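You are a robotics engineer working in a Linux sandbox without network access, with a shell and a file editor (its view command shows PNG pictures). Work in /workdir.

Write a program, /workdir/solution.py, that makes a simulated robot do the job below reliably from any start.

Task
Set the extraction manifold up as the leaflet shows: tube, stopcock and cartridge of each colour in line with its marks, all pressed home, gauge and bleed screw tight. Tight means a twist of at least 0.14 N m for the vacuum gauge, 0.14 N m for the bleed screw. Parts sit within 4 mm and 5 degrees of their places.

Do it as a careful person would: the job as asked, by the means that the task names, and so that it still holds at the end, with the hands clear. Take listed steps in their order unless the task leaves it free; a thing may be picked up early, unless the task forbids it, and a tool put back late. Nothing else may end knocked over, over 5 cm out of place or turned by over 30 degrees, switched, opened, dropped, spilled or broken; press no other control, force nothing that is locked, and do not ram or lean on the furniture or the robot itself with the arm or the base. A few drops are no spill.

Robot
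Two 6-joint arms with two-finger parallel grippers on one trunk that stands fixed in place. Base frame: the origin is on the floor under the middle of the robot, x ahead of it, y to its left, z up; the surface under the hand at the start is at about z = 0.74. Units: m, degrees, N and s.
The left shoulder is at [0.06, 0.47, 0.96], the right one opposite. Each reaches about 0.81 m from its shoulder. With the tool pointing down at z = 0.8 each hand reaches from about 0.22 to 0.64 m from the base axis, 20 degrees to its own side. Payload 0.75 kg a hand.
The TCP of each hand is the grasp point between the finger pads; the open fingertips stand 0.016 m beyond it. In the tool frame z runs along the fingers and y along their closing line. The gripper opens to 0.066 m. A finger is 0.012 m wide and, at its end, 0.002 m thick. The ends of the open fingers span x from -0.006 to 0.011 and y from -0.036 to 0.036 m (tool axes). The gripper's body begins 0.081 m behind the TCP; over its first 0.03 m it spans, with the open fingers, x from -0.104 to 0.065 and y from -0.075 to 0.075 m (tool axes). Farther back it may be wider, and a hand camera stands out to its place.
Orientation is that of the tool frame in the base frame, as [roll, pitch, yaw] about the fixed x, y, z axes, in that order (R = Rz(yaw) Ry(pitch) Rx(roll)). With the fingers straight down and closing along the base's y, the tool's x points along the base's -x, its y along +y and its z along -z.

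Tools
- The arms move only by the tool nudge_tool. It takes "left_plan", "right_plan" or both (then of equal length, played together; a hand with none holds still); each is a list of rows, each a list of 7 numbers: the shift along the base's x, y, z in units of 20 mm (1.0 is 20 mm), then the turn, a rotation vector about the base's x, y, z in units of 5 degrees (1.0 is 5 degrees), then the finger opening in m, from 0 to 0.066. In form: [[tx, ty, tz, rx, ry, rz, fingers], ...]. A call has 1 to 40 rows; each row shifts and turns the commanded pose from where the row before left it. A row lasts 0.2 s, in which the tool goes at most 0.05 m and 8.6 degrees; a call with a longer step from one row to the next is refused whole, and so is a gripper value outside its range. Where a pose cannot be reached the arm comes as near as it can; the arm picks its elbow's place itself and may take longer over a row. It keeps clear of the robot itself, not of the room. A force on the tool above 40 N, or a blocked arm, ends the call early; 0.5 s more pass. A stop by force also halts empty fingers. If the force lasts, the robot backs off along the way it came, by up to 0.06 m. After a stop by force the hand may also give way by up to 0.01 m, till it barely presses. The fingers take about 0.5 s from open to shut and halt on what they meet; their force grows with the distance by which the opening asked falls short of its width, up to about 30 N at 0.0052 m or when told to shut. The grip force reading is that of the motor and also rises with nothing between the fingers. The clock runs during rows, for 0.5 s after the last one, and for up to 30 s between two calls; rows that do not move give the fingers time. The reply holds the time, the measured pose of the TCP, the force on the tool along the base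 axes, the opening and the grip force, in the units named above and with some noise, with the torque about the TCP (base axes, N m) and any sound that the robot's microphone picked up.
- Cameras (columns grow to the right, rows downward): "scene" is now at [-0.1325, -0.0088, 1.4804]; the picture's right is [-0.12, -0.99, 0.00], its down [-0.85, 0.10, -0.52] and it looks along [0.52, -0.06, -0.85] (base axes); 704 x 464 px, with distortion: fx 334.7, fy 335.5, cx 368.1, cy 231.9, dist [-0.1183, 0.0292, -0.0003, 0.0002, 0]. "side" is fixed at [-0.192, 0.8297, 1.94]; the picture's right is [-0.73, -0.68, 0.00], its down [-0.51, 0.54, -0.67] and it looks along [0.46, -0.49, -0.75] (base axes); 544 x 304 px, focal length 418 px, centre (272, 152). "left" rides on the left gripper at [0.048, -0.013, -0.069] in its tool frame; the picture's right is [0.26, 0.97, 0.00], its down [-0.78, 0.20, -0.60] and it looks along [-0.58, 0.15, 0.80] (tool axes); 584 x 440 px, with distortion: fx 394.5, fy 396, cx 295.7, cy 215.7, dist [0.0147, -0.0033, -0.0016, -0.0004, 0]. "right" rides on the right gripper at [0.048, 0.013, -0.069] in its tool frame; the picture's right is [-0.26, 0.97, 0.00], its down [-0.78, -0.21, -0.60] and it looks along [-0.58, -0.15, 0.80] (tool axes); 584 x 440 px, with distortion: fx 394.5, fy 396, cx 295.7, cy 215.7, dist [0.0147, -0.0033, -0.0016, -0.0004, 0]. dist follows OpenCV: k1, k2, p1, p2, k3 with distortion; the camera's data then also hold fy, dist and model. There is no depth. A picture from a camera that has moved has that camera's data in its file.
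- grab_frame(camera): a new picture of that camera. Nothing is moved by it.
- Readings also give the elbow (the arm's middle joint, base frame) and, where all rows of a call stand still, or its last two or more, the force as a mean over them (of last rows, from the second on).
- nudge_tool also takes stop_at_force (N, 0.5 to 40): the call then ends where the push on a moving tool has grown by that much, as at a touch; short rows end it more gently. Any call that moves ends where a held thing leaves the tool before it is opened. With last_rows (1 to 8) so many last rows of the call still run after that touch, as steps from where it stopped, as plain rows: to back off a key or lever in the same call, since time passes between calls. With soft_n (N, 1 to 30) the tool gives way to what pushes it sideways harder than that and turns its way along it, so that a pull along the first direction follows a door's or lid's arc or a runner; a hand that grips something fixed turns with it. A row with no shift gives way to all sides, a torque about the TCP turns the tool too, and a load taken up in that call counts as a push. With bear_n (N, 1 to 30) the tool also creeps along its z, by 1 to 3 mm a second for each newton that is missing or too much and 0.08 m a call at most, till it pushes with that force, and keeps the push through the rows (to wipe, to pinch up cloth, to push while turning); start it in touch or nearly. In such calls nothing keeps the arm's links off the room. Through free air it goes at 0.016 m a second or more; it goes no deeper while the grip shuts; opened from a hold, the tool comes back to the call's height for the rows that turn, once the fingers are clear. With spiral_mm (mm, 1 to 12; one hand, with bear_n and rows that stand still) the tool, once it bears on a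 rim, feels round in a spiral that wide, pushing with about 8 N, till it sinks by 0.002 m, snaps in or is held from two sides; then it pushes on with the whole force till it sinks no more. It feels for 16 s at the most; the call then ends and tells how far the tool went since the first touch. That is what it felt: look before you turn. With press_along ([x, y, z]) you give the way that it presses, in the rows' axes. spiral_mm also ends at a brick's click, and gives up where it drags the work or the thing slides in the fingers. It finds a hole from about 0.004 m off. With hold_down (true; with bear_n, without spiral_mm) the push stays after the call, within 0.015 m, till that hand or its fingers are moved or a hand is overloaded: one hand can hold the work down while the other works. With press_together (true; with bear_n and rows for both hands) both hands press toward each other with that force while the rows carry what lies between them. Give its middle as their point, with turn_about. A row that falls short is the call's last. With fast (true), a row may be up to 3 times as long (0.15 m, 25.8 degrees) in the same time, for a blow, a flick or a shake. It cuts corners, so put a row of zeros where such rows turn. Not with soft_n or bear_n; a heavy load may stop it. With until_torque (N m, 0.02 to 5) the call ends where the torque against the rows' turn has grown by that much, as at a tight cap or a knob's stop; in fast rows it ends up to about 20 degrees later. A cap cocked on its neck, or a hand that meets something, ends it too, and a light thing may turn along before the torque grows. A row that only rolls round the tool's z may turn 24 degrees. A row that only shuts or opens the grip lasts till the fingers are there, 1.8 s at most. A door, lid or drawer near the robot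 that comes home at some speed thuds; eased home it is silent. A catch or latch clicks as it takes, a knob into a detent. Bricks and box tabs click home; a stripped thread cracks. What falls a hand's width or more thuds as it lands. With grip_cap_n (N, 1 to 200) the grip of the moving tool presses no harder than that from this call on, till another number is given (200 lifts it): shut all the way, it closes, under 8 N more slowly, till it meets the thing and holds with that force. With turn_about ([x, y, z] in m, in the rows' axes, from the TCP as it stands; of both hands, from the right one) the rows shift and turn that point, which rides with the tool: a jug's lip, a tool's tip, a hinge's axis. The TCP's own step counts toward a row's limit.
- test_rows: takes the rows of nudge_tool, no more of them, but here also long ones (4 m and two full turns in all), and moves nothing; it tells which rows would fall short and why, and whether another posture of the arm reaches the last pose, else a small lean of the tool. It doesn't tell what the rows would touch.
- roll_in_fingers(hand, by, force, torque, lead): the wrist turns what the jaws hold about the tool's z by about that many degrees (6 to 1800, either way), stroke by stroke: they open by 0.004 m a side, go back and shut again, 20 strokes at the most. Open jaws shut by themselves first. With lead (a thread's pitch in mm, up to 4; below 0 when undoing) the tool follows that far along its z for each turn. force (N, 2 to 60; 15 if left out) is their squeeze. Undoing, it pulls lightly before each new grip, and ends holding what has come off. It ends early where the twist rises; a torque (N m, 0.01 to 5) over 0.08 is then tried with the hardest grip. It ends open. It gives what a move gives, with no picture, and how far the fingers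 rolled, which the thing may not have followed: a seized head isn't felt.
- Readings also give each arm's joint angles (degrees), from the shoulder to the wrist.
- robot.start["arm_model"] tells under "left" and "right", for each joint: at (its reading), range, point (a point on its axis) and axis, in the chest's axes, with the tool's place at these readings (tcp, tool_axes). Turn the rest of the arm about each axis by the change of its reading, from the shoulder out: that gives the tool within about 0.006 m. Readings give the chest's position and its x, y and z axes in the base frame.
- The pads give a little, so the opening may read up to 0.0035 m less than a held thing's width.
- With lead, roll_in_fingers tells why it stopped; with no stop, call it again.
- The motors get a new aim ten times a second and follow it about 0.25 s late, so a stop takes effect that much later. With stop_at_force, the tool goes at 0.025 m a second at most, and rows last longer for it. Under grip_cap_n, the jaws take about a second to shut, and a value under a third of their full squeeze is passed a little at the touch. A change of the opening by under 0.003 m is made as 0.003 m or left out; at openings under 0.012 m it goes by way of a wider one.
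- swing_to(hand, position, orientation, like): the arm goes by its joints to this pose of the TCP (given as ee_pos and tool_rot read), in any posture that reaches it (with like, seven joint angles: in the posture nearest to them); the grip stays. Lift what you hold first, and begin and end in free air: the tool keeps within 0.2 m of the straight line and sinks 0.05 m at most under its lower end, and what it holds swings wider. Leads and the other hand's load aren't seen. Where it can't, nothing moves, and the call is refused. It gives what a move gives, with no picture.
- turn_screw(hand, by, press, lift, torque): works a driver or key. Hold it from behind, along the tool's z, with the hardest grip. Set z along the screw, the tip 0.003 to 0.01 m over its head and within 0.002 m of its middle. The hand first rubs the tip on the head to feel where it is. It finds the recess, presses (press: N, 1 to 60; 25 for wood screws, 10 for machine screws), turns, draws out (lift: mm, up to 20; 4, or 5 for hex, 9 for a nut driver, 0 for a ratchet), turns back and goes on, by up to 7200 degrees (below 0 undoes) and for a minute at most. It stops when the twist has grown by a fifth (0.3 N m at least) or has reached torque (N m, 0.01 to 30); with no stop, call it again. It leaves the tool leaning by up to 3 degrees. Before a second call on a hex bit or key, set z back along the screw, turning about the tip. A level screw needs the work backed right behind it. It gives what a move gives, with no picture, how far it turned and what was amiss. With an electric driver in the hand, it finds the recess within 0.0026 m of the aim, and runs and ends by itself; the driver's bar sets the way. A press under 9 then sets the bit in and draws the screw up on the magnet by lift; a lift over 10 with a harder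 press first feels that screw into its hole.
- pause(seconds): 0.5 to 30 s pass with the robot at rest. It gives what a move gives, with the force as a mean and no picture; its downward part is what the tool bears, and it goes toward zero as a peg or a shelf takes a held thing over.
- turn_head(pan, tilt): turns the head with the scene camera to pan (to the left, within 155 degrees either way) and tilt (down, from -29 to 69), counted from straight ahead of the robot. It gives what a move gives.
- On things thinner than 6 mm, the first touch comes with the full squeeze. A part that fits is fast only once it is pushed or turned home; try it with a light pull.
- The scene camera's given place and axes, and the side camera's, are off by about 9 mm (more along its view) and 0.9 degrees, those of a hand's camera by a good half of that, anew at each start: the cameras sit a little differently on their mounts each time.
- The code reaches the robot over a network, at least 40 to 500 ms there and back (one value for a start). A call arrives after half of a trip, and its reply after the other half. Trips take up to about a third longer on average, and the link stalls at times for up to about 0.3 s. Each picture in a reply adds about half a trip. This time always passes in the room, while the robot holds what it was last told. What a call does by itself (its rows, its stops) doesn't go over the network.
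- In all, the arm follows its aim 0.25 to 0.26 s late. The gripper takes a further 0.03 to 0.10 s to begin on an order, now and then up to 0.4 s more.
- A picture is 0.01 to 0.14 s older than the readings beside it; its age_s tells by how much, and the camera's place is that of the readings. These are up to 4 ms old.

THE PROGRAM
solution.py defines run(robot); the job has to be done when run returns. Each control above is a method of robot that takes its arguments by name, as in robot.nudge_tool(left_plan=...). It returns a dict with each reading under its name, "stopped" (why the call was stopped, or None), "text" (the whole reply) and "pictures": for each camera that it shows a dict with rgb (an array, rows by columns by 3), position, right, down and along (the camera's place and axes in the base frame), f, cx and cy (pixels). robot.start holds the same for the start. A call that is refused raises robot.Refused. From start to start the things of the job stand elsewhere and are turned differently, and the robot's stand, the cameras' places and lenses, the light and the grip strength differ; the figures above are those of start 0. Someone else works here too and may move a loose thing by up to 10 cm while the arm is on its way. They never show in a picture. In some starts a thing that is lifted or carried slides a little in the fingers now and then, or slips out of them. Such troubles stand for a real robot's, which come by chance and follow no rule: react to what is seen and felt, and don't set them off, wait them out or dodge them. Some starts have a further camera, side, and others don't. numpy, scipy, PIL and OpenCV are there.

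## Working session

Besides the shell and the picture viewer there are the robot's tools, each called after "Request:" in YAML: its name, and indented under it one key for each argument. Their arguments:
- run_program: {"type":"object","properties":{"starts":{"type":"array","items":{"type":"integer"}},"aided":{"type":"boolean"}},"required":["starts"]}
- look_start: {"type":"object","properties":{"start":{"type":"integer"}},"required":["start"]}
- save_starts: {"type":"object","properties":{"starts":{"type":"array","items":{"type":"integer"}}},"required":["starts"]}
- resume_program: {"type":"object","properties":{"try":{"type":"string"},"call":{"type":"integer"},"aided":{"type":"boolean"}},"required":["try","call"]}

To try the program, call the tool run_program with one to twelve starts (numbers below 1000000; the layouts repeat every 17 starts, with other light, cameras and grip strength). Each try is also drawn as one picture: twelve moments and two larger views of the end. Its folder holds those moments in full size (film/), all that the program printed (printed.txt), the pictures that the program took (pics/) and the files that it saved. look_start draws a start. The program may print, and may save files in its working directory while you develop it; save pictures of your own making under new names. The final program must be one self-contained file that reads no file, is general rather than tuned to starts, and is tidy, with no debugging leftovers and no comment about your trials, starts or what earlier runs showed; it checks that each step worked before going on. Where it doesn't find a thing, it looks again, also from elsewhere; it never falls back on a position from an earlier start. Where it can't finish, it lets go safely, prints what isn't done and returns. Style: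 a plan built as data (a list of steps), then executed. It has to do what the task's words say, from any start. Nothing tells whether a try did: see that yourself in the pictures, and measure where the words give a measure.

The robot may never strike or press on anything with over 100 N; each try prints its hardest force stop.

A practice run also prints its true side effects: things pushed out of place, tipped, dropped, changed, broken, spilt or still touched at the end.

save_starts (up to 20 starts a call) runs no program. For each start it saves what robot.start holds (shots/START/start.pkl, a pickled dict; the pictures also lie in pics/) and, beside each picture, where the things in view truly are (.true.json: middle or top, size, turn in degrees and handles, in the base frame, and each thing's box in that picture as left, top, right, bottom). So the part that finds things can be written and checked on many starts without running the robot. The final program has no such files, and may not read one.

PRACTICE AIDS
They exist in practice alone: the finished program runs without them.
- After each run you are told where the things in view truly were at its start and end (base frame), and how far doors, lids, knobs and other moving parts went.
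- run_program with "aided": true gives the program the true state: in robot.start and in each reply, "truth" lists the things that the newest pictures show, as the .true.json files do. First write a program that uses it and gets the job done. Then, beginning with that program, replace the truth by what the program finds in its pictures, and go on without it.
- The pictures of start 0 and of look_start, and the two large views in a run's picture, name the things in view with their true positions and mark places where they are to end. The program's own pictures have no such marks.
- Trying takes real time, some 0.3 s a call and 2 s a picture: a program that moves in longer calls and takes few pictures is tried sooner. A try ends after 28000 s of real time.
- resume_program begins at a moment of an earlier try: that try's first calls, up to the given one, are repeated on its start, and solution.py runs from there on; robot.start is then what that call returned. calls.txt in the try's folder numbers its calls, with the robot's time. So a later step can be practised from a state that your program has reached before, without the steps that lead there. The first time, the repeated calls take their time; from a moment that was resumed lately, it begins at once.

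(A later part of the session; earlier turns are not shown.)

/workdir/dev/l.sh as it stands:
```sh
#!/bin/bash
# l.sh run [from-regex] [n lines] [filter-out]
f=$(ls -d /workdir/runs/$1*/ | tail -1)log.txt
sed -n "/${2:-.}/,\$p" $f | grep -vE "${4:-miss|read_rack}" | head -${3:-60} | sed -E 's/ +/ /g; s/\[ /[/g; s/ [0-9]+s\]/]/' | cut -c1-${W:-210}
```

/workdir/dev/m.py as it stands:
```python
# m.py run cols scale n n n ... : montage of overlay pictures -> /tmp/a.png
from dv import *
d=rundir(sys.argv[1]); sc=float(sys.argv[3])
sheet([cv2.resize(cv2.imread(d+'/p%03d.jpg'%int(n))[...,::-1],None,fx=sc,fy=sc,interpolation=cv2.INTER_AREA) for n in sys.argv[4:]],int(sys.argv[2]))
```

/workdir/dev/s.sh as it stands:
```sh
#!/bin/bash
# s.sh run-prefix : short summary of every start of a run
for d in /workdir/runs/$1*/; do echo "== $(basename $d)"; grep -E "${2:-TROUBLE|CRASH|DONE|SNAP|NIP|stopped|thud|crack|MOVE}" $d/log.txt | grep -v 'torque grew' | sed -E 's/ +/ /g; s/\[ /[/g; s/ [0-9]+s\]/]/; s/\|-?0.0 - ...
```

```bash
cd /workdir/dev; cat p12_strays.py p6_bench.py
```

```text
# ----------------------------------------------------------------------------------------------
# Finding a stray: a thing that has slipped out of the fingers and lies anyhow
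# ----------------------------------------------------------------------------------------------

def unlikeness(seen, colours, lights):
    """How unlike (0 to 1) the seen tones are to the colours in the best of the lights."""
    expected = tones(colours[..., None, :] * np.array(lights)[:, None])
    vivid = np.linalg.norm(expected[..., 1:], axis=-1, keepdims=True)
    grain = 0.02 * np.exp(-expected[..., :1])
    slack = np.array([0.2, 0.02, 0.03]) + np.array([0, 1, 1]) * (0.35 * vivid + grain)
    return 1 - np.exp(-(((seen[..., None, :] - expected) / slack) ** 2).sum(-1).min(-1) / 4)


class Surplus:
    """What a hand camera's picture shows that is not on the map."""

    def __init__(self, picture, scene, bench, stride=3):
        self.picture, self.scene = picture, scene
        pixels = np.dstack(np.meshgrid(*[np.arange(1, size, stride) for size in picture.size]))
        self.rays = picture.rays(pixels).reshape(*pixels.shape[:2], 3)
        self.cells = np.linalg.norm(np.cross(*np.gradient(self.rays, axis=(0, 1))), axis=2)
        self.behind = np.vstack([trace(scene, picture.eye, rays.reshape(-1, 3)).reshape(rays.shape)
                                 for rays in np.array_split(self.rays, 12)])
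        self.seen = tones(picture.sample(pixels, cv2.blur(picture.colours, (stride, stride))))
        self.strange = np.min([unlikeness(self.seen, np.roll(self.behind, shift, (0, 1)), (0.65, 0.85, 1.1))
                               for shift in product((-2, 0, 2), repeat=2)], 0)
        mapped = bench.well_inside(self.point(self.rays, BENCH))
        for thing in bench.things:
            mapped |= silhouette(picture, thing, 0)[1::stride, 1::stride]
        hidden = trace(scene[:1], picture.eye, self.rays.reshape(-1, 3))[:, 0].reshape(mapped.shape) < 1
        hidden |= silhouette(picture, bench.leaflet, 9)[1::stride, 1::stride]
        self.mapped, self.shown = mapped, cv2.dilate(hidden.astype(np.uint8), np.ones((5, 5))) == 0

    def point(self, rays, height):
        """Where rays come down to a height."""
        return self.picture.eye + rays * (height - self.picture.eye[2]) / np.minimum(rays[..., 2:], -0.1)

    def evidence(self, look):
        """For each ray, by how much a material explains the picture better than the map does. Beyond
        the edge of the bench only vivid materials tell."""
        colours = look[3] * np.array(look[:3]) + (1 - look[3]) * self.behind
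        gain = self.strange - unlikeness(self.seen, colours, (0.45, 0.7, 1.0, 1.3))
        return self.shown * np.where(self.mapped, gain, (np.ptp(look[:3]) > 0.4) * (gain - 0.3))

    def blobs(self, colour):
        """The ray to each patch of a colour, and the solid angle that it fills; the largest first."""
        looks = ("black", "white") if colour == "black" else (colour,)
        mask = (np.max([self.evidence(LOOKS[look]) for look in looks], 0) > 0.3).astype(np.uint8)
        count, labels = cv2.connectedComponents(cv2.morphologyEx(mask, cv2.MORPH_CLOSE, np.ones((3, 3))))
        blobs = [(unit(self.rays[labels == k].mean(0)), self.cells[labels == k].sum()) for k in range(1, count)]
        return sorted([blob for blob in blobs if 4e-4 < blob[1] < 0.06], key=lambda blob: -blob[1])[:6]

    def rater(self, model, place, radius):
        """A function that rates poses of a model which keep within a radius of a place."""
        eye = self.picture.eye
        near = np.linalg.norm(np.cross(self.rays, place - eye), axis=2) < radius
        rays, gains = self.rays[near], np.array([self.evidence(look)[near] for look in model.looks])
        size = np.ptp(model.corners, axis=0)[[0, 2]].prod() / np.sum((place - eye) ** 2) / self.cells[near].mean()

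        def rate(frame):
            distances = model.hits(apply(inverse(frame), eye), rays @ frame[:3, :3])[0]
            return (gains[distances.argmin(1), np.arange(len(rays))] * np.isfinite(distances.min(1))).sum() / size

        return rate


def patches(views, colour):
    """The places at which two views both show a patch of a colour, the largest first."""
    found, eyes = [], np.array([view.picture.eye for view in views])[..., None]
    for blobs in product(*[view.blobs(colour) for view in views]):
        across = np.array([np.eye(3) - np.outer(ray, ray) for ray, _ in blobs])
        place = np.linalg.solve(across.sum(0), (across @ eyes).sum(0))
        width = min(np.sqrt(angle) * np.linalg.norm(place - eye) for (_, angle), eye in zip(blobs, eyes))
        meet = np.linalg.norm(across[0] @ (place - eyes[0])) < 2.5 * MM + 0.2 * width
        if meet and blobs[0][0] @ blobs[1][0] < 0.97 and -0.01 < place[2, 0] - BENCH < 0.24:
            found.append((width, place[:, 0]))
    return [place for _, place in sorted(found, key=lambda entry: -entry[0])]


def part_guesses(bench, views, model, mark, place):
    """Rated poses of a part with its mark near a place: in the holes that it may have fallen into, and else
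    those that best explain what the views show, while it rests on something."""
    radius = np.linalg.norm(model.corners - mark, axis=1).max()
    raters, random = [view.rater(model, place, radius + 0.02) for view in views], np.random.default_rng(0)
    skin = np.linspace(model.corners[::2], model.corners[1::2], 4).reshape(-1, 3)

    def shown(frame):
        return np.mean([rate(frame) for rate in raters])

    def rated(frame):
        gaps = bench.gaps(apply(frame, skin), 0.02)
        strain = 20 * max(gaps.min() - 2 * MM, 0) + ramp(gaps, -MM, -5 * MM).mean() + 2 * apply(frame, skin.mean(0))[2]
        return shown(frame) - strain + 2 * place[2], frame

    def climbed(best, steps):
        for step in steps:
            shift, swing = random.normal(0, step, (2, 3)) * random.integers(0, 2, (2, 3))
            moved = best[1] @ pose(mark + shift, turn(swing * (1, 1, 3) * 2 / radius)) @ pose(-mark)
            best = max(best, rated(moved), key=lambda guess: guess[0])
        return best

    guesses = [rated(pose(place + random.normal(0, (2 * MM, 2 * MM, 6 * MM)), rotation) @ pose(-mark))
               for rotation in Rotation.random(1500, random).as_matrix()]
    for count, steps in ((12, np.geomspace(5 * MM, 2 * MM, 50)), (4, np.geomspace(3 * MM, 0.7 * MM, 120))):
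        seeds = []
        for guess in sorted(guesses, key=lambda guess: -guess[0]):
            if len(seeds) < count and all(lean_of(inverse(seed[1]) @ guess[1]) > 25 for seed in seeds):
                seeds.append(guess)
        guesses = [climbed(seed, steps) for seed in seeds]
    for thing, seat in bench.holes():
        if np.linalg.norm((apply(thing.frame @ seat, mark) - place) * (1, 1, 0.4)) < 10 * MM:
            frame = max((thing.frame @ seat @ planar(0, 0, yaw) for yaw in range(0, 360, 15)), key=shown)
            guesses.append((shown(frame) + 0.2, frame))
    return guesses


def row_guesses(marks):
    """Poses of the carrier or the lid that put its row of marks, each paired with a place, at those places."""
    pairs = [(far[0] - near[0], near, here, there) for (near, here), (far, there) in product(marks, repeat=2)
             if far[0] > near[0] and abs(np.linalg.norm(there - here) - far[0] + near[0]) < 4 * MM]
    if pairs:
        _, mark, here, there = max(pairs, key=lambda pair: pair[0])
        x, y, z = unit(there - here)
        for roll in np.radians(np.arange(-105, 106, 15)):
            yield 0.0, pose(here, spin(2, np.arctan2(y, x)) @ spin(1, -np.arcsin(z)) @ spin(0, roll)) @ pose(-mark)


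def make_out(bench, views):
    """The pose of the stray that two views agree on, if there is one."""
    model = bench.stray.model
    marks = [(np.array(probe[:3]) * MM, place) for probe in bench.stray.own_probes if probe[3] not in ("white", "dark")
             for place in patches(views, probe[3])[:2]]
    guesses = (guess for mark in marks for guess in part_guesses(bench, views, model, *mark))
    best, found = 0.8 if bench.stray.holds else 0.55, None
    for rating, frame in guesses if bench.stray.holds else row_guesses(marks):
        for slack, searches in ((4, (14, 6)), (4, (6, 4)), (2, (4,))):
            fits = [Fit(view.picture, model, view.scene, frame, [slack] * 3 + [1.5 * slack] * 3, model.corners.mean(0), searches)
                    for view in views]
            frame = fits[0].moved(np.linalg.solve(sum(fit.information for fit in fits),
                                                  sum(fit.information @ fit.change for fit in fits)))
        score = np.mean([fit.support for fit in fits]) + rating
        log('GUESS %.2f' % rating, np.round([fit.support for fit in fits], 2), fmt(frame), 'lean %.0f low %.1f' % (lean_of(frame), (lowest(model, frame) - BENCH) * 1e3))  #D
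        if score > best and lowest(model, frame) > BENCH - 8 * MM:
            best, found = score, frame
    return found


# How high (mm) a stray part may be taken, and by how much the tool may lean from the upright.
STRAY_HEIGHTS = {"tube": (63, 48, 25), "cartridge": (58, 46, 25), "stopcock": (31,), "gauge": (26,), "bleed screw": (23,)}
STRAY_LEANS = (-45, -38, -28, -15, 0, 15, 28, 38, 46, 52)
# By how much (mm) the pads may stay short of a part that lies flat, and what that costs.
SHORT = ((0, 0.0), (4, 0.1), (7, 0.4))
# A way to take a stray part: the tool's heading, tilt and pose in the part's axes once the shutting fingers
# have swivelled the part into the start pose.
Pick = namedtuple("Pick", "cost hand heading tilt grip start")


def picks_for(hand, stray, swivels):
    """For each tilt, the best way for a hand to take the stray part."""
    ((kind, _),), down, best = stray.holds, -stray.frame[2, :3], {}
    tried = [choice.grip[2] for choice in hand.tried if choice.errand.source.name == stray.name]
    for heading in np.degrees(np.arctan2(down[1], down[0])) + np.arange(0, 360, 15):
        ahead, aside, below = down @ spin(2, np.radians(heading))
        for lean, height, (short, cost), swivel in product(STRAY_LEANS * int(abs(aside) < 0.52), STRAY_HEIGHTS[kind], SHORT, swivels):
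            tilt = wrap(np.degrees(np.arctan2(ahead, -below)) + lean)
            grip = held_at((0, 0, height), heading, tilt) @ lift(-short * MM)
            cost += 0.1 * (lean / 40) ** 2 + 3 * aside ** 2 + (STRAY_HEIGHTS[kind][0] - height) / 60 + abs(swivel) / 50
            cost += 0.3 * sum(np.abs(grip[2] - other).sum() < 0.15 for other in tried)
            if cost < getattr(best.get(round(tilt / 5)), "cost", np.inf):
                start = pose(UP * height * MM, turn(down * np.radians(swivel))) @ lift(-height * MM)
                cost += hand.cost_at(stray.frame @ start @ grip, opening_for(kind, start), least=0)
                if cost < getattr(best.get(round(tilt / 5)), "cost", np.inf):
                    best[round(tilt / 5)] = Pick(cost, hand, heading, tilt, grip, start)
    return list(best.values())


def stowing(bench, pick):
    """The best way to stand the stray part in its rack with a pick."""
    (part,), choices = bench.stray.holds, []
    for rack, slot in bench.slots():
        errand = Errand(part.kind, bench.stray, part, rack, slot)
        cost, seat = pick.hand.best_seat(errand, pick.grip) if -46 < pick.tilt < 58 else (np.inf, slot)
        cost += pick.cost + 0.3 * ramp(pick.tilt, 0, -45) + 0.2 * ramp(pick.tilt, 30, 58)
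        choices.append(Choice(cost, pick.hand, errand, pick.start, seat, pick.grip))
    return min(choices, key=lambda choice: choice.cost)


def rests_for(bench, hands):
    """Rated poses in which the stray part could lie on the open bench, so that a hand gets it into its rack."""
    (part,), model, rests = bench.stray.holds, bench.stray.model, []
    height = STRAY_HEIGHTS[part.kind][0]
    picks = [Pick(0, hand, heading, tilt, held_at((0, 0, height), heading, tilt) @ lift(-4 * MM), np.eye(4))
             for hand in hands for heading, tilt in ((0, 46), (180, -42))]
    onward = [choice for choice in (stowing(bench, pick) for pick in picks) if np.isfinite(choice.cost)]
    for place in product(np.arange(0.26, 0.6, 0.05), np.arange(-0.6, 0.61, 0.06), [BENCH + 0.01]):
        ring = apply(pose(place), list(product((-0.05, 0, 0.05), (-0.05, 0, 0.05), [0.015])))
        if bench.well_inside(ring).all() and bench.gaps(ring, 0.02).min() > 0.015:
            for yaw in range(0, 360, 30):
                rest = planar(*place[:2], yaw, BENCH + 0.02) @ pose(rotation=spin(1, np.pi / 2)) @ lift(-height * MM / 2)
                rests.append((min([choice.cost + choice.hand.cost_at(rest @ choice.grip, opening_for(part.kind), least=0)
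                                   for choice in onward], default=np.inf), rest))
    return sorted((rest for rest in rests if np.isfinite(rest[0])), key=lambda rest: rest[0])


def rescue(bench, hands):
    """The best next move of the stray part: into its rack, or else to where it lies better."""
    stray, (part,), choices, rests = bench.stray, bench.stray.holds, [], None
    for swivels, good in (((0,), 2.4), ((-20, 20, -40, 40, -58, 58), np.inf)):
        picks = [pick for hand in hands for pick in picks_for(hand, stray, swivels)]
        choices += [stowing(bench, pick) for pick in picks]
        for pick in picks * int(min([choice.cost for choice in choices], default=0) > 1.6):
            rests = rests_for(bench, hands) if rests is None else rests
            roll = planar(0, 0, 180 * (pick.tilt < 0) - pick.heading)
            laid = ((cost, lift(BENCH - lowest(stray.model, rest @ roll)) @ rest @ roll) for cost, rest in rests)
            for cost, rest in islice((rest for rest in laid if np.isfinite(pick.hand.strain(rest[1] @ pick.grip))), 12):
                cost += 0.7 + pick.cost + pick.hand.cost_at(rest @ pick.grip, opening_for(part.kind), least=-3 * MM)
                choices.append(Choice(cost, pick.hand, Errand(part.kind, stray, part, None, rest), pick.start, rest, pick.grip))
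        if any(choice.cost < good for choice in choices):
            return min(choices, key=lambda choice: choice.cost)
    raise Trouble(f"no hand gets at the {stray.name}")


# Where the carrier may be pinched when it lies on its side (mm from its middle, and over its base), and how far
# it is still rolled when it is let go from there.
PLATES = ((15, 48, 28), (27, 1.5, 38))


def righting(bench, hands):
    """The best way to pinch the carrier by the upper edge of a plate, and to leave it so that it falls onto its base."""
    carrier, kind, choices = bench.carrier, "carrier's edge", []
    side, opening = np.sign(carrier.frame[2, 1]), opening_for(kind)
    for hand, (y, z, roll) in product(hands * (bench.stray is carrier), PLATES):
        edge = pose(np.array([0, side * y, z]) * MM, spin(0, -side * np.pi / 2))
        tipped = pose(rotation=spin(0, side * np.radians(roll)))
        tipped = lift(-lowest(carrier.model, tipped)) @ tipped
        spots = free_spots(bench, hand, held_at((0, 0, HANDLING["carrier"].height), 0, 0))[:1500:7]
        picks = [(awkward + hand.cost_at(carrier.frame @ edge @ grip, opening, least=0), edge @ grip)
                 for grip, awkward in grips_for(kind)]
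        for cost, grip in sorted((pick for pick in picks if np.isfinite(pick[0])), key=lambda pick: pick[0])[:3]:
            for (spot_cost, spot), yaw in product(spots, (0, 180)):
                rest = spot @ planar(0, 0, yaw) @ tipped
                if np.isfinite(hand.strain(rest @ grip)) and bench.well_inside(apply(rest @ grip, -UP * 0.1)):
                    total = cost + spot_cost + roll / 50 + hand.cost_at(rest @ grip, opening, least=0)
                    choices.append(Choice(total, hand, Errand(kind, carrier, None, None, rest), np.eye(4), rest, grip))
    if not choices:
        raise Hopeless(f"the {bench.stray.name} lies on its side where no hand can right it")
    return min(choices, key=lambda choice: choice.cost)
# ----------------------------------------------------------------------------------------------
# The map of the bench
# ----------------------------------------------------------------------------------------------

MAP_CENTRE, MAP_REACH, MAP_CELL = np.array([0.5, 0.0]), np.array([0.4, 0.75]), 5 * MM


def silhouette(picture, thing, grow):
    """The pixels that a thing may cover."""
    pixels = picture.project(apply(thing.frame, thing.model.corners)).clip(-2000, 2000)
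    mask = np.zeros(picture.colours.shape[:2], np.uint8)
    cv2.fillConvexPoly(mask, cv2.convexHull(np.rint(pixels).astype(np.int32)), 1)
    return cv2.dilate(mask, np.ones((2 * grow + 1, 2 * grow + 1))) > 0


class Bench:
    """Where the things stand, and on which cells of the map there is ground for them."""

    def __init__(self, robot):
        self.robot = robot
        self.tank, self.carrier, self.lid, self.leaflet = make_tank(), make_carrier(), make_lid(), make_leaflet()
        self.racks, self.ground = [], None
        self.stray, self.last_seen = None, None

    @property
    def things(self):
        """All that is not in a hand."""
        things = [self.tank, self.carrier, self.lid, *self.racks, self.leaflet]
        return [t for t in things + [self.stray] * bool(self.stray and self.stray.holds) if t.frame is not None]

    def lose(self, thing, part, place):
        """Takes a thing, or else a part of it, off the map: it lies anyhow, near the place."""
        if part:
            thing.holds.pop(part, None)
            thing = make_stray(part)
        thing.frame, self.stray, self.last_seen = None, thing, place

    def take_in(self, frame):
        """Puts the stray on the map. It stays a stray if it is a small part that is not in a hole of its own,
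        or if it lies on its side."""
        stray, sunk = self.stray, BENCH - lowest(self.stray.model, frame)
        stray.frame, self.last_seen = lift(sunk * (sunk > (-5 if stray.holds else -9) * MM)) @ frame, frame[:3, 3]
        if stray.holds:
            for thing, seat in self.holes():
                off = inverse(thing.frame @ seat) @ frame
                if np.linalg.norm(off[:3, 3]) < 8 * MM and lean_of(off) < 10:
                    part, = stray.holds
                    thing.holds[part], self.stray = seat_of(part, seat @ planar(0, 0, yaw_of(off))), None
            return
        self.stray = stray if lean_of(frame) > 55 else None
        if lean_of(frame) < 3 and frame[2, 3] < BENCH + 0.012:
            inside = stray is self.carrier and np.linalg.norm((frame - self.tank.frame)[:2, 3]) < 0.02
            stray.frame = planar(*frame[:2, 3], yaw_of(frame), BENCH + inside * STACKING["carrier"])
            if inside:
                self.tank.frame = planar(*frame[:2, 3], yaw_of(frame), BENCH)
                self.tank.carry(stray)

    def gaps(self, points, most):
        """How far each point is from the bench and from the things on it, up to some distance."""
        gaps = np.minimum(points[:, 2] - BENCH, most)
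        for thing in self.things:
            local, corners = apply(inverse(thing.frame), points), thing.bulk.corners
            near = ((local > corners.min(0) - most) & (local < corners.max(0) + most)).all(1)
            if near.any():
                gaps[near] = np.minimum(gaps[near], thing.bulk.gap(local[near]))
        return gaps

    def slots(self):
        """The free places for the stray part in its rack."""
        part, = self.stray.holds
        kind = "screw" if part in (GAUGE, BLEED) else part.kind
        rack = next(rack for rack in self.racks if rack.name.startswith(kind))
        seats = make_rack(kind).holds
        return [(rack, seat_at(*seat)) for other, seat in seats.items()
                if all(abs(held[0] - seat[0]) > 1 for held in rack.holds.values()) and (kind != "screw" or other == part)]

    def holes(self):
        """The places in which the stray part is as good as put away."""
        part, = self.stray.holds
        return self.slots() + [(self.carrier, seat_for(part))] * (part.kind == "tube")

    def well_inside(self, places):
        """Whether places are on the bench and some way from its edge."""
        cells = np.rint((places[..., :2] - MAP_CENTRE + MAP_REACH) / MAP_CELL).astype(int).clip(0, np.array(self.ground.shape) - 1)
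        return cv2.erode(self.ground, np.ones((5, 5)), borderValue=0)[cells[..., 0], cells[..., 1]] > 0

    def picture(self):
        return Picture(self.robot.grab_frame(camera="scene")["pictures"]["scene"])

    def survey(self):
        """Finds all things in the scene camera's picture; returns those that it doesn't find."""
        picture, self.racks = self.picture(), [make_rack(kind) for kind in RACKS]
        kinds = kinds_in(picture)
        bare, missing = kinds["bench"].copy(), []
        for group in ([self.lid], [self.tank], [self.carrier], list(self.racks), [self.leaflet]):
            while group:
                (score, frame), thing = max(((self._search(picture, kinds, t), t) for t in group), key=lambda f: f[0][0])
                group.remove(thing)
                thing.frame = frame
                if score < 0.3:
                    missing.append(thing)
                elif thing is not self.leaflet:
                    bare[silhouette(picture, thing, 3)] = 1
                    for image in kinds.values():
                        image[silhouette(picture, thing, 0)] = 0
        xs, ys = [np.arange(c - r, c + r, MAP_CELL) for c, r in zip(MAP_CENTRE, MAP_REACH)]
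        pixels = picture.project(np.stack(np.meshgrid(xs, ys, [BENCH], indexing="ij"), -1)[:, :, 0])
        ground = ((picture.sample(pixels, bare) > 0.5) & picture.shows(pixels)).astype(np.uint8)
        self.ground = cv2.erode(cv2.medianBlur(ground, 3), np.ones((5, 5)))
        return missing

    def locate(self, thing):
        """Looks round the place of a thing with the scene camera, and follows it on the map if it has moved."""
        picture = self.picture()
        kinds = kinds_in(picture)
        for other in self.things:
            if other not in thing.stack + [self.leaflet, self.tank]:
                for image in kinds.values():
                    image[silhouette(picture, other, 0)] = 0
        score, frame = search_bench(picture, kinds, thing.probes, thing.frame[:2, 3], (0.14, 0.14),
                                    yaw_of(thing.frame) + np.arange(-40, 41, 2), 3 * MM, 1, thing.frame[2, 3])[0]
        log('LOCATE', thing.name, score, fmt(frame))  #D
        if score > 0.3 and np.linalg.norm(apply(frame, thing.outline()) - apply(thing.frame, thing.outline()), axis=1).max() > 0.025:
            thing.move_to(frame)

    def _search(self, picture, kinds, thing):
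        if thing is self.leaflet:
            return search_bench(picture, kinds, thing.probes, (0.8, 0), (0.2, 0.4), np.arange(-120, -59, 3), 6 * MM, 1)[0]
        yaws = np.arange(0, 360, 4) if thing in (self.lid, self.carrier) else np.arange(-180, 0, 4)
        score, frame = search_bench(picture, kinds, thing.probes, (0.48, 0), (0.3, 0.58), yaws, 4 * MM, 1)[0]
        return search_bench(picture, kinds, thing.probes, frame[:2, 3], (0.01, 0.01),
                            yaw_of(frame) + np.arange(-5, 6), 1.5 * MM, 1)[0]
```

```bash
cd /workdir/dev; W=170 ./s.sh 052_start77 'TROUBLE|CRASH|DONE|stopped|thud|crack|ASIDE|FOUND|RESCUE|SPOT|DROPS|SLIDE|COST|=====|MOVE' | head -40; W=220 ./l.sh 052_start78 '=====.*lid' 60
```

```text
== 052_start77
[0] DROPS {'purple stopcock': [11], 'gauge': [26]}
[41] COST 1.31
[41] MOVE right (0, -36, 180, 28, 1.0) (431.2 -30.5 -113.4) (351.2 -10.5 -63.4)
[54] COST 1.05
[54] ===== carrier left cost 0.10 tilt 8 head -0 turns 0 0
[57] TROUBLE Moved the carrier has moved @ look:1286<sight:1833<fetch:1887<fit:2602
[58] COST inf
[58] COST inf
[58] COST inf
[58] ASIDE lid
[70] SPOT (580.0 -500.0 165.0)
[81] FOUND lid (578.1 -501.8 739.7|-0.0 -0.3 164.6) lean 0 centre [0.576 -0.494 0.777]
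[81] COST inf
[81] COST inf
[81] ASIDE carrier
[82] TROUBLE Trouble no hand reaches both the carrier and its seat @ fetch:1881<set_aside:2575<bring_tank:2560<fit:2598
[82] COST inf
[82] COST inf
[82] ASIDE carrier
[82] TROUBLE Trouble no hand reaches both the carrier and its seat @ fetch:1881<set_aside:2575<bring_tank:2560<fit:2598
[82] COST inf
[82] COST inf
[82] ASIDE carrier
[82] TROUBLE Trouble no hand reaches both the carrier and its seat @ fetch:1881<set_aside:2575<bring_tank:2560<fit:2598
[82] COST inf
[82] COST inf
[82] ASIDE carrier
[82] TROUBLE Trouble no hand reaches both the carrier and its seat @ fetch:1881<set_aside:2575<bring_tank:2560<fit:2598
[82] COST inf
[82] COST inf
[82] ASIDE carrier
[82] TROUBLE Trouble no hand reaches both the carrier and its seat @ fetch:1881<set_aside:2575<bring_tank:2560<fit:2598
[82] COST inf
[82] COST inf
[82] ASIDE carrier
[82] TROUBLE Trouble no hand reaches both the carrier and its seat @ fetch:1881<set_aside:2575<bring_tank:2560<fit:2598
[82] COST inf
[82] COST inf
[82] ASIDE carrier
[258] ===== lid right cost 0.24 tilt 0 head 180 turns 0 0
[259] nudge l 31 go<travel<park<engage F [7.1 -0.8 2.6] w25.0 z1031.2
[260] nudge r 31 go<travel<sight<fetch F [0.5 -0.3 4.5] w44.0 z862.0
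[261] fit p98 find<look<sight<fetch s0.68 w0.32 d0.56 n208 ch [-1.6 2.1 -2.2] [-0.1 -0. 0.1]
[262] nudge r 9 go<line_up<descend<fetch F [1.2 2. 5.3] w44.0 z830.1
[263] fit p99 glance<look<line_up<descend s0.65 w0.35 d0.39 n200 ch [-0.3 -0.4 0.2] [-0. 0. 0.1]
[264] nudge r 6 go<line_up<descend<fetch F [1.2 0.5 5.5] w44.0 z795.7
[265] fit p100 glance<look<line_up<descend s0.59 w0.28 d0.24 n235 ch [0.3 0.3 0.7] [0. 0. 0.1]
[266] nudge r 1 grip<close_on<fetch<fit F [-0.1 -0.2 9.8] w25.9 z795.2
[267] nudge r 8 go<rise<fetch<fit F [-0.6 -1.5 -9.8] w25.9 z846.5
[268] fit p101 regard_load<fetch<fit s0.66 w0.31 d0.26 n193 ch [-0.1 0.5 0.6] [0.2 0.3 0.2]
[268] fit p101 regard_load<fetch<fit s0.73 w0.37 d0.26 n192 ch [-0.1 0.4 0.7] [0.1 0.4 0.2]
[269] nudge r 24 go<travel<put_in_tank<deliver F [-11.5 -18.4 -6.4] w25.9 z918.9
[270] nudge r 3 go<travel<put_in_tank<deliver F [14.5 21.3 -2.4] w25.9 z913.6
[271] nudge r 3 go<travel<put_in_tank<deliver F [13.3 19.2 -1.3] w25.9 z927.7
[272] fit p102 regard_load<watch<put_in_tank<deliver s0.65 w0.05 d0.26 n196 ch [-0.1 0.5 0.6] [-0.4 0.3 0. ]
[272] fit p102 regard_load<watch<put_in_tank<deliver s0.68 w0.07 d0.27 n197 ch [-0.2 0.5 0.6] [-0.4 0.5 0.1]
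[273] nudge l 28 go<travel<watch<put_in_tank F [-7. 3.5 -4.2] w65.8 z1054.3
[274] fit p103 watch<watch<put_in_tank<deliver s0.59 w0.12 d2.78 n304 ch [1.8 1.3 1.7] [0.9 -0.1 -0.3]
[275] nudge l 9 go<travel<watch<put_in_tank F [-11. 5. -5.4] w65.8 z1055.5
[276] fit p104 watch<watch<put_in_tank<deliver s0.67 w0.05 d3.59 n263 ch [1.3 -0. 2.6] [0.5 0. -0.6]
[277] nudge l 14 go<travel<watch<put_in_tank F [6.1 -5. 2.8] w65.8 z1057.3
[278] fit p105 watch<watch<put_in_tank<deliver s0.62 w0.15 d2.17 n291 ch [2.3 2.9 3.4] [1.2 -0.3 0.1]
[279] nudge l 9 go<travel<watch<put_in_tank F [-2.5 7.6 -4.5] w65.8 z1060.4
[280] fit p106 watch<watch<put_in_tank<deliver s0.57 w0.27 d1.82 n194 ch [3.2 3.7 3.2] [0.5 -0.2 -0. ]
[280] fit p106 find<watch<watch<put_in_tank s0.17 w0.17 d8.64 n1 ch [0. -1.6 -0. ] [-0. -0. 0.]
[280] fit p106 find<watch<watch<put_in_tank s0.00 w0.00 d11.49 n1 ch [0. 0. 0.] [0. -0. 0.]
[280] fit p106 find<watch<watch<put_in_tank s0.08 w0.08 d8.27 n88 ch [-0.6 -2.9 0. ] [0. -0. -1.]
[280] fit p106 find<watch<watch<put_in_tank s0.02 w0.02 d8.52 n92 ch [-0.3 0.3 -0. ] [0. 0. -0.]
[281] nudge l 9 go<travel<watch<put_in_tank F [0.1 8.3 -5. ] w65.8 z1057.8
[282] fit p107 watch<watch<put_in_tank<deliver s0.53 w0.17 d2.25 n291 ch [-0.5 3.4 6.2] [0.9 -0. 0. ]
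[283] nudge l 9 go<travel<watch<put_in_tank F [1.7 11.9 -6.7] w65.8 z1098.0
[284] fit p108 watch<watch<put_in_tank<deliver s0.57 w0.26 d3.25 n266 ch [-0.1 3.7 6.6] [1.2 0. 0.2]
[284] TROUBLE Lost the tank was not found @ watch:2632<put_in_tank:2641<deliver:2615<fit:2603
[284] CK 284 step 6
[285] nudge r 8 go<rise<get_clear<recover F [-0.8 -1.2 -8.2] w25.9 z980.9
[286] nudge l 31 go<travel<park<park F [0.8 -1. 4.1] w65.8 z1030.6
[287] nudge r 38 go<travel<park<park F [5.2 0.8 -3. ] w25.9 z1037.0
[288] LOCATE carrier 0.7902408 (359.9 -3.7 746.0|0.0 0.0 -43.4)
[289] nudge l 31 go<travel<seek<inspect F [1.9 -0.6 3.6] w65.8 z942.7
[290] fit p109 find<seek<inspect<find_again s0.90 w0.68 d1.39 n327 ch [0.6 -0.2 0.7] [-0. -0.1 0.1]
[290] CK 290 step 6
[291] nudge l 31 go<travel<park<engage F [-7. -0.3 -4.7] w65.8 z1028.3
[292] nudge r 39 go<travel<put_in_tank<deliver F [1.1 2.8 0.8] w25.9 z920.9
[293] fit p110 regard_load<watch<put_in_tank<deliver s0.64 w0.04 d0.26 n198 ch [-0.1 0.5 0.5] [-0.4 0.2 0. ]
[293] fit p110 regard_load<watch<put_in_tank<deliver s0.67 w0.09 d0.26 n197 ch [-0.2 0.5 0.6] [-0.4 0.4 0.1]
[294] nudge l 29 go<travel<watch<put_in_tank F [-7.6 4.3 -4.5] w65.8 z1058.0
[295] fit p111 watch<watch<put_in_tank<deliver s0.59 w0.14 d2.58 n313 ch [0.8 2.7 -3.3] [0.8 -0.3 -0.1]
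[296] nudge l 9 go<travel<watch<put_in_tank F [-11.8 4.1 -4.9] w65.8 z1058.1
[297] fit p112 watch<watch<put_in_tank<deliver s0.68 w0.16 d3.11 n283 ch [1.7 3.3 -3.6] [0.7 -0.1 -0.4]
[298] nudge l 14 go<travel<watch<put_in_tank F [7. -6.1 3.4] w65.8 z1059.7
[299] fit p113 watch<watch<put_in_tank<deliver s0.64 w0.14 d2.38 n274 ch [-0.3 4.1 -4.2] [1.1 -0.4 -0.1]
[300] nudge l 9 go<travel<watch<put_in_tank F [-1.6 0.9 1.6] w65.8 z1060.2
[301] fit p114 watch<watch<put_in_tank<deliver s0.63 w0.31 d2.04 n153 ch [1. 3.5 -6.5] [0.4 -1.2 -0.1]
[301] fit p114 find<watch<watch<put_in_tank s0.00 w0.00 d11.49 n0 ch [0. 0. 0.] [0. 0. 0.]
[301] fit p114 find<watch<watch<put_in_tank s0.11 w0.11 d6.56 n32 ch [-0.3 1.1 -0.1] [-0. -0. -0.3]
[301] fit p114 find<watch<watch<put_in_tank s0.10 w0.07 d5.74 n100 ch [-0.3 -3.3 0. ] [-0. -0. -0.8]
[301] fit p114 find<watch<watch<put_in_tank s0.04 w0.02 d6.92 n109 ch [-0.1 2.6 0. ] [-0. -0. 0.2]
[302] nudge l 9 go<travel<watch<put_in_tank F [0.7 8.5 -4.7] w65.8 z1058.9
[303] fit p115 watch<watch<put_in_tank<deliver s0.54 w0.26 d2.42 n295 ch [6.5 1.8 -3.2] [-1.1 0. 0.1]
```

```bash
cd /workdir/dev; python m.py 052_start78 3 0.8 102 103 104 105 106 107
```

```text
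(no output)
```

View /tmp/a.png

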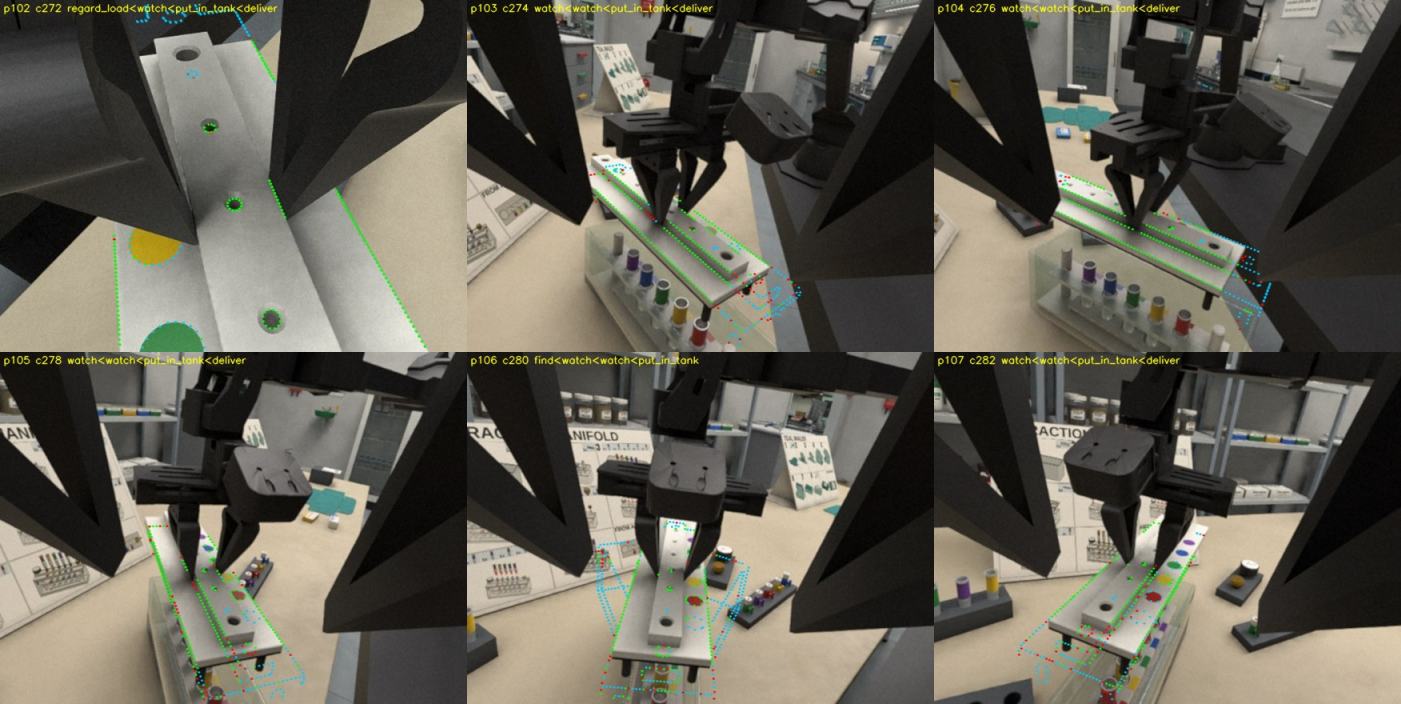

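```bash
cd /workdir/dev; cat p3_vision.py
```

```text
# ----------------------------------------------------------------------------------------------
# Pictures, and fitting models to them
# ----------------------------------------------------------------------------------------------

def tones(colours):
    """Brightness, green against red and blue against green, as logarithms."""
    logs = np.log(np.maximum(colours, 0) + 0.08)
    return np.stack([np.log(np.maximum(colours.mean(-1), 0) + 0.08),
                     logs[..., 1] - logs[..., 0], logs[..., 2] - logs[..., 1]], -1)


def bench_colour(pixels):
    """The commonest warm, bright colour among the pixels."""
    pixels = pixels.reshape(-1, 3)
    level = pixels.mean(1)
    pixels = pixels[(level > 0.55 * np.percentile(level, 90)) & (pixels.max(1) < 252)] + 1
    casts = np.log(pixels[:, 1:] / pixels[:, :2])
    counts, reds, blues = np.histogram2d(*casts.T, bins=100, range=[(-0.6, 0.4)] * 2)
    counts = cv2.GaussianBlur(counts, (0, 0), 1.2)
    peaks = np.argwhere((counts == cv2.dilate(counts, np.ones((5, 5)))) & (counts > 0.25 * counts.max()))
    red, blue = peaks[np.argmin(peaks.sum(1))]
    near = np.hypot(casts[:, 0] - reds[red] - 0.005, casts[:, 1] - blues[blue] - 0.005) < 0.03
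    return np.median(pixels[near], 0)


class Picture:
    """A picture with its lens and the camera's pose; colours are multiples of the bench's."""

    def __init__(self, data, frame=None, bench=None):
        axes = np.column_stack([data["right"], data["down"], data["along"]])
        self.frame = pose(data["position"], Rotation.from_matrix(axes).as_matrix()) if frame is None else frame
        self.focal = np.array([data["f"], data.get("fy", data["f"])])
        self.centre = np.array([data["cx"], data["cy"]])
        self.distortion = np.array(data.get("dist", np.zeros(5)), float)
        rgb = np.asarray(data["rgb"], np.float32)
        self.size = np.array(rgb.shape[1::-1])
        small = cv2.blur(rgb, (3, 3))[::3, ::3].reshape(-1, 3)
        self.bench = bench_colour(small) if bench is None else bench
        ratios = small / self.bench
        bare = (np.abs(tones(ratios)[:, 1:]).max(1) < 0.035) & (ratios.mean(1) > 0.5)
        level = np.median(ratios[bare]) if bare.mean() > 0.04 else np.percentile(ratios.mean(1), 90) / 1.1
        self.colours = (rgb / (self.bench * level)).astype(np.float32)

    @property
    def eye(self):
        return self.frame[:3, 3]

    def project(self, points):
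        """Pixels of points; those behind or far beside the camera land far outside the picture."""
        seen = (points - self.eye) @ self.frame[:3, :3]
        depth = np.maximum(seen[..., 2], 1e-6)
        x, y = np.clip(seen[..., 0] / depth, -9, 9), np.clip(seen[..., 1] / depth, -9, 9)
        k1, k2, p1, p2, k3 = self.distortion
        square = np.minimum(x * x + y * y, 2.5)
        radial = 1 + square * (k1 + square * (k2 + square * k3))
        bent = np.stack([x * radial + 2 * p1 * x * y + p2 * (square + 2 * x * x),
                         y * radial + 2 * p2 * x * y + p1 * (square + 2 * y * y)], -1)
        return bent * self.focal + self.centre - 0.5

    def rays(self, pixels):
        lens = np.array([[self.focal[0], 0, self.centre[0]], [0, self.focal[1], self.centre[1]], [0, 0, 1]])
        flat = cv2.undistortPoints(np.asarray(pixels, float).reshape(-1, 1, 2) + 0.5, lens, self.distortion)
        return unit(np.column_stack([flat[:, 0], np.ones(len(flat))])) @ self.frame[:3, :3].T

    def shows(self, pixels, margin=0):
        return ((pixels > margin) & (pixels < self.size - 1 - margin)).all(-1)

    def sample(self, pixels, image=None):
        pixels = pixels.astype(np.float32)
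        return cv2.remap(self.colours if image is None else image, pixels[..., 0], pixels[..., 1],
                         cv2.INTER_LINEAR, borderMode=cv2.BORDER_REPLICATE)


class Matches:
    """The edges of a model that should show in a picture, and where they are found in it."""

    def __init__(self, picture, model, frame, others, search):
        self.picture = picture
        points, tangents, trust, glass = model.edges(apply(inverse(frame), picture.eye))
        placed = apply(frame, points)
        pixels = picture.project(placed)
        along = picture.project(placed + tangents @ frame[:3, :3].T * MM) - pixels
        scale = np.linalg.norm(along, axis=1)
        stride = np.ceil(4.0 / (scale * EDGE_SPACING / MM + 1e-6)).clip(1, 99).astype(int)
        index = np.flatnonzero(picture.shows(pixels, 5) & (np.arange(len(points)) % stride == 0))
        self.count = 0
        if len(index):
            index, sides = self._showing(index, placed, pixels, unit(along), glass, [(model, frame)] + others)
            self.count = len(index)
        self.index, self.points, self.trust = index, points[index], trust[index]
        self.normals = unit(along[index]) @ np.array([[0.0, 1.0], [-1.0, 0.0]])
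        self.pixels = pixels[index]
        self.shifts = self.steps = np.zeros((0, 2 * search + 1))
        if self.count:
            self.shifts, self.steps = self._search(sides, glass[index], search)

    def _showing(self, index, placed, pixels, along, glass, scene):
        """Keeps the edge points that are in sight and have a clear, lone step of colour."""
        picture = self.picture
        away = placed[index] - picture.eye
        reach = np.linalg.norm(away, axis=1)
        index = index[trace(scene, picture.eye, away / reach[:, None], reach)[1] > 0.4]
        if not len(index):
            return index, None
        normals = along[index] @ np.array([[0.0, 1.0], [-1.0, 0.0]])
        probes = pixels[index, None] + np.array([-2.2, -0.5, 0.5, 2.2])[:, None] * normals[:, None]
        sides = tones(trace(scene, picture.eye, picture.rays(probes))).reshape(-1, 4, 3)
        weights = np.array([1.0, 4.0, 3.0])
        step = np.linalg.norm((sides[:, 2] - sides[:, 1]) * weights, axis=1)
        clutter = sum(np.linalg.norm((sides[:, a] - sides[:, b]) * weights, axis=1) for a, b in ((0, 1), (2, 3)))
        keep = (step > np.where(glass[index], 0.08, 0.12)) & (clutter < 0.4 * step)
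        return index[keep], sides[keep, 1:3]

    def _search(self, sides, glass, search):
        """The steps of colour along each normal: where they lie, and how like the expected one they are."""
        offsets = np.arange(-search - 4, search + 5)
        along = self.normals @ np.array([[0.0, 1.0], [-1.0, 0.0]])
        line = self.pixels[:, None] + offsets[:, None] * self.normals[:, None]
        spread = np.where(glass, 2.0, 1.0)[:, None, None] * along[:, None]
        profile = np.mean([self.picture.sample(line + k * spread) for k in (-1.5, -0.5, 0.5, 1.5)], 0)
        profile = cv2.sepFilter2D(profile, -1, np.array([0.25, 0.5, 0.25]), np.ones(1))
        shades, expected = tones(profile), sides[:, 1] - sides[:, 0]
        tint = cv2.sepFilter2D(shades[..., 1], -1, np.array([-1.0, -1.0, 0, 1.0, 1.0]), np.ones(1))
        strength = np.where(glass[:, None], (tint * np.sign(expected[:, 1:2]))[:, 1:-1],
                            np.linalg.norm(profile[:, 2:] - profile[:, :-2], axis=2))[:, 2:-2]
        before, peak, after = strength[:, :-2], strength[:, 1:-1], strength[:, 2:]
        left, right = shades[:, 2:-6], shades[:, 6:-2]
        size = np.linalg.norm(expected[:, 1:], axis=1, keepdims=True)
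        grain = 0.02 * (np.exp(-sides[..., 0].min(1, keepdims=True)) - 0.8)
        slack = np.column_stack([0.22 + 0.4 * np.abs(expected[:, 0]),
                                 0.02 + 0.4 * size + grain, 0.03 + 0.4 * size + grain])
        cost = (((right - left - 0.85 * expected[:, None]) / slack[:, None]) ** 2).sum(2)
        for seen, side in ((left, sides[:, 0]), (right, sides[:, 1])):
            vivid = np.linalg.norm(side[:, 1:], axis=1, keepdims=True)
            slack = np.array([0.6, 0.05, 0.07]) + np.array([0, 0.45, 0.45]) * (vivid + 0.3 * size + 2 * grain)
            cost += np.minimum((((seen - side[:, None]) / slack[:, None]) ** 2).sum(2), 5)
        faint = np.where(glass, 0.03, 0.05)[:, None]
        quality = np.exp(-cost / 6) * np.maximum(peak, 0) ** 2 / (peak ** 2 + faint ** 2)
        quality *= (peak >= before) & (peak > after)
        within = (0.5 * (after - before) / np.maximum(2 * peak - before - after, 1e-6)).clip(-0.5, 0.5)
        return offsets[4:-4] + within, quality

    def predict(self, frame):
        """How many pixels each edge shifts along its normal if the model stands at frame."""
        return ((self.picture.project(apply(frame, self.points)) - self.pixels) * self.normals).sum(1)


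class Fit:
    """The pose of a model that best explains the edges in a picture with other things in it.

    The pose may leave the guess by about slack = (mm along x, y, z, degrees about x, y, z), about the
    pivot and in the room's axes or in given ones of the model. Edges are searched for within fewer and
    fewer pixels.
    """

    def __init__(self, picture, model, others, guess, slack, pivot=(0, 0, 0), searches=(24, 8, 4), axes=None):
        self.guess, self.pivot = guess, np.asarray(pivot, float)
        axes = guess[:3, :3].T if axes is None else axes
        root = np.kron(np.eye(2), axes) / np.r_[np.array(slack[:3]) * MM, np.radians(slack[3:])]
        self.stiffness = root @ root.T
        self.change = np.zeros(6)
        for search in searches:
            self.matches = Matches(picture, model, self.frame, others, search)
            if search > 6 and self.matches.steps.any():
                self._vote(search)
            for tolerance in np.geomspace(1.0 + search / 6, 0.7 + search / 16, 4):
                self._improve(tolerance)
        self._judge()

    def moved(self, change):
        rotation = turn(change[3:])
        return self.guess @ pose(self.pivot + change[:3] - rotation @ self.pivot, rotation)

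    @property
    def frame(self):
        return self.moved(self.change)

    def _linearise(self):
        shifts = self.matches.predict(self.frame)
        moved = [self.matches.predict(self.moved(self.change + 1e-6 * axis)) for axis in np.eye(6)]
        return shifts, (np.column_stack(moved) - shifts[:, None]) / 1e-6

    def _nearest(self, shifts, tolerance):
        """For each edge, how far the likeliest step lies from it, and how good that step is."""
        errors = shifts[:, None] - self.matches.shifts
        best = np.argmax(self.matches.steps / (1 + (errors / (2 * tolerance)) ** 2), 1)[:, None]
        return np.take_along_axis(errors, best, 1)[:, 0], np.take_along_axis(self.matches.steps, best, 1)[:, 0]

    def _vote(self, search):
        """Draws poses from handfuls of steps and takes the one that the most telling edges agree with."""
        slopes, steps, trust = self._linearise()[1], self.matches.steps, self.matches.trust
        spread = np.linalg.inv(slopes.T @ (slopes * trust[:, None]) / 4 + self.stiffness)
        say = np.sqrt(((slopes @ spread) * slopes).sum(1)) * trust
        chances = (steps ** 2 * say[:, None]).ravel()
        drawn = np.random.default_rng(0).choice(chances.size, (1500, 8), p=chances / chances.sum())
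        chosen, shifts = slopes[drawn // steps.shape[1]], self.matches.shifts.ravel()[drawn][..., None]
        across = chosen.transpose(0, 2, 1) / 2
        changes = np.linalg.solve(across @ chosen + self.stiffness,
                                  across @ shifts - (self.stiffness @ self.change)[:, None])[..., 0]
        changes[0] = 0
        width = 0.8 + search / 16
        near = cv2.GaussianBlur(steps, (0, 0), width, sigmaY=0.01, borderType=cv2.BORDER_CONSTANT) * 2.5 * width
        near = np.pad(np.minimum(near, steps.max(1, keepdims=True)), ((0, 0), (1, 1)))
        columns = np.rint(changes @ slopes.T).astype(int).clip(-search - 1, search + 1) + search + 1
        strain = (((self.change + changes) @ self.stiffness) * (self.change + changes)).sum(1)
        self.change = self.change + changes[np.argmax(near[np.arange(len(say)), columns] @ say / say.sum() - 0.004 * strain)]

    def _improve(self, tolerance):
        shifts, slopes = self._linearise()
        errors, quality = self._nearest(shifts, tolerance)
        weights = quality * self.matches.trust / (1 + (errors / tolerance) ** 2) ** 2 / (2 * tolerance) ** 2
        self.information = slopes.T @ (slopes * weights[:, None]) + self.stiffness
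        self.change = self.change - np.linalg.solve(
            self.information, slopes.T @ (weights * errors) + self.stiffness @ self.change)

    def _judge(self):
        """support is the share of the expected edges that are where the model puts them, weakest the
        same for the direction with the least of it, and doubt how far the pivot may be off."""
        shifts, slopes = self._linearise()
        errors, quality = self._nearest(shifts, 1.0)
        trust = self.matches.trust
        agreed = trust * (np.abs(errors) < 1.5) * (quality > 0.12)
        expected, found = [slopes.T @ (slopes * share[:, None]) / 20 + self.stiffness for share in (trust, agreed)]
        self.support = agreed.sum() / (trust.sum() + 5)
        self.weakest = min(np.linalg.eigvals(np.linalg.solve(expected, found)).real.min(), self.support)
        self.doubt = np.sqrt(np.trace(np.linalg.inv(self.information)[:3, :3]))


def ramp(values, start, end):
    return np.clip((values - start) / (end - start), 0, 1)


def kinds_in(picture):
    """For each kind of surface, how much each pixel looks like it (0 to 1)."""
    shades = tones(cv2.GaussianBlur(picture.colours, (0, 0), 0.7))
    level, green, blue = np.exp(shades[..., 0]) - 0.08, shades[..., 1], shades[..., 2]
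    neutral = tones(np.array(LOOKS["white"][:3]))[1:] / 2
    cast = shades[..., 1:] - neutral
    vivid = ramp(np.linalg.norm(cast, axis=2), 0.15, 0.45) * ramp(level, 0.16, 0.26)
    kinds = {}
    for name in COLOURS:
        kinds[name] = vivid * ramp(unit(cast) @ unit(tones(np.array(LOOKS[name][:3]))[1:] - neutral), 0.72, 0.9)
    kinds["vivid"] = np.max([kinds[name] for name in COLOURS], 0)
    kinds["dark"] = ramp(level, 0.7, 0.5) * (1 - vivid)
    kinds["white"] = ramp(blue, 0.04, 0.09) * ramp(level, 0.75, 0.95) * (1 - vivid)
    kinds["tinted"] = ramp(green, 0.012, 0.04) * ramp(level, 0.6, 0.75) * ramp(blue - green, 0.04, 0.01) * (1 - vivid)
    kinds["bench"] = ramp(green, 0.04, 0.02) * ramp(blue, 0.08, 0.04) * ramp(level, 0.55, 0.7) * (1 - vivid)
    return {name: image.astype(np.float32) for name, image in kinds.items()}


def search_bench(picture, kinds, probes, centre, reach, yaws, cell, wanted=3, base=BENCH):
    """The likeliest poses, with scores, of a thing that stands within reach = (x, y) of the centre.

    Probes are (x, y, z in mm, kind of surface, weight) in the thing's own axes.
    """
    margin = int(np.ceil(max(np.hypot(p[0], p[1]) for p in probes) * MM / cell)) + 1
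    counts = [int(r / cell) for r in reach]
    xs, ys = [c + np.arange(-n - margin, n + margin + 1) * cell for c, n in zip(centre, counts)]
    grid = np.stack(np.meshgrid(xs, ys, indexing="ij"), -1)
    layers = {}
    for height in {p[2] for p in probes}:
        pixels = picture.project(np.dstack([grid, np.full(grid.shape[:2], base + height * MM)]))
        for kind in {p[3] for p in probes if p[2] == height}:
            layers[height, kind] = picture.sample(pixels, kinds[kind]) * picture.shows(pixels)
    scores = np.zeros((len(yaws), 2 * counts[0] + 1, 2 * counts[1] + 1), np.float32)
    offsets = np.array([p[:3] for p in probes]) * MM
    for score, yaw in zip(scores, yaws):
        for (i, j, _), probe in zip(np.rint(apply(planar(0, 0, yaw), offsets) / cell).astype(int) + margin, probes):
            score += probe[4] * layers[probe[2], probe[3]][i:i + score.shape[0], j:j + score.shape[1]]
    scores /= sum(p[4] for p in probes if p[4] > 0)
    best = scores.max(0)
    found = []
    for _ in range(wanted):
        i, j = np.unravel_index(best.argmax(), best.shape)
        found.append((best[i, j], planar(xs[i + margin], ys[j + margin], yaws[scores[:, i, j].argmax()], base)))
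        cv2.circle(best, (int(j), int(i)), int(0.025 / cell), -9, -1)
    return found


def fingers(opening):
    """Both fingers in the tool's axes."""
    solids = []
    for side in (1, -1):
        inner = opening / MM / 2 - 0.1
        tip = [(x, side * (inner + y), 16) for x in (-1.5, 8.5) for y in (0, 1.7)]
        knee = [(x, side * (inner + y), -29) for x in (-17.6, 17.6) for y in (4.45, 21.3)]
        root = [(x, side * (inner + y), z) for x, z in ((-19, -29), (19, -27), (30, -37), (30, -60), (-28, -60))
                for y in (4, 26)]
        solids += [Hull(tip + knee, "finger"), Hull(root, "finger", 0)]
    return Model(solids)
```

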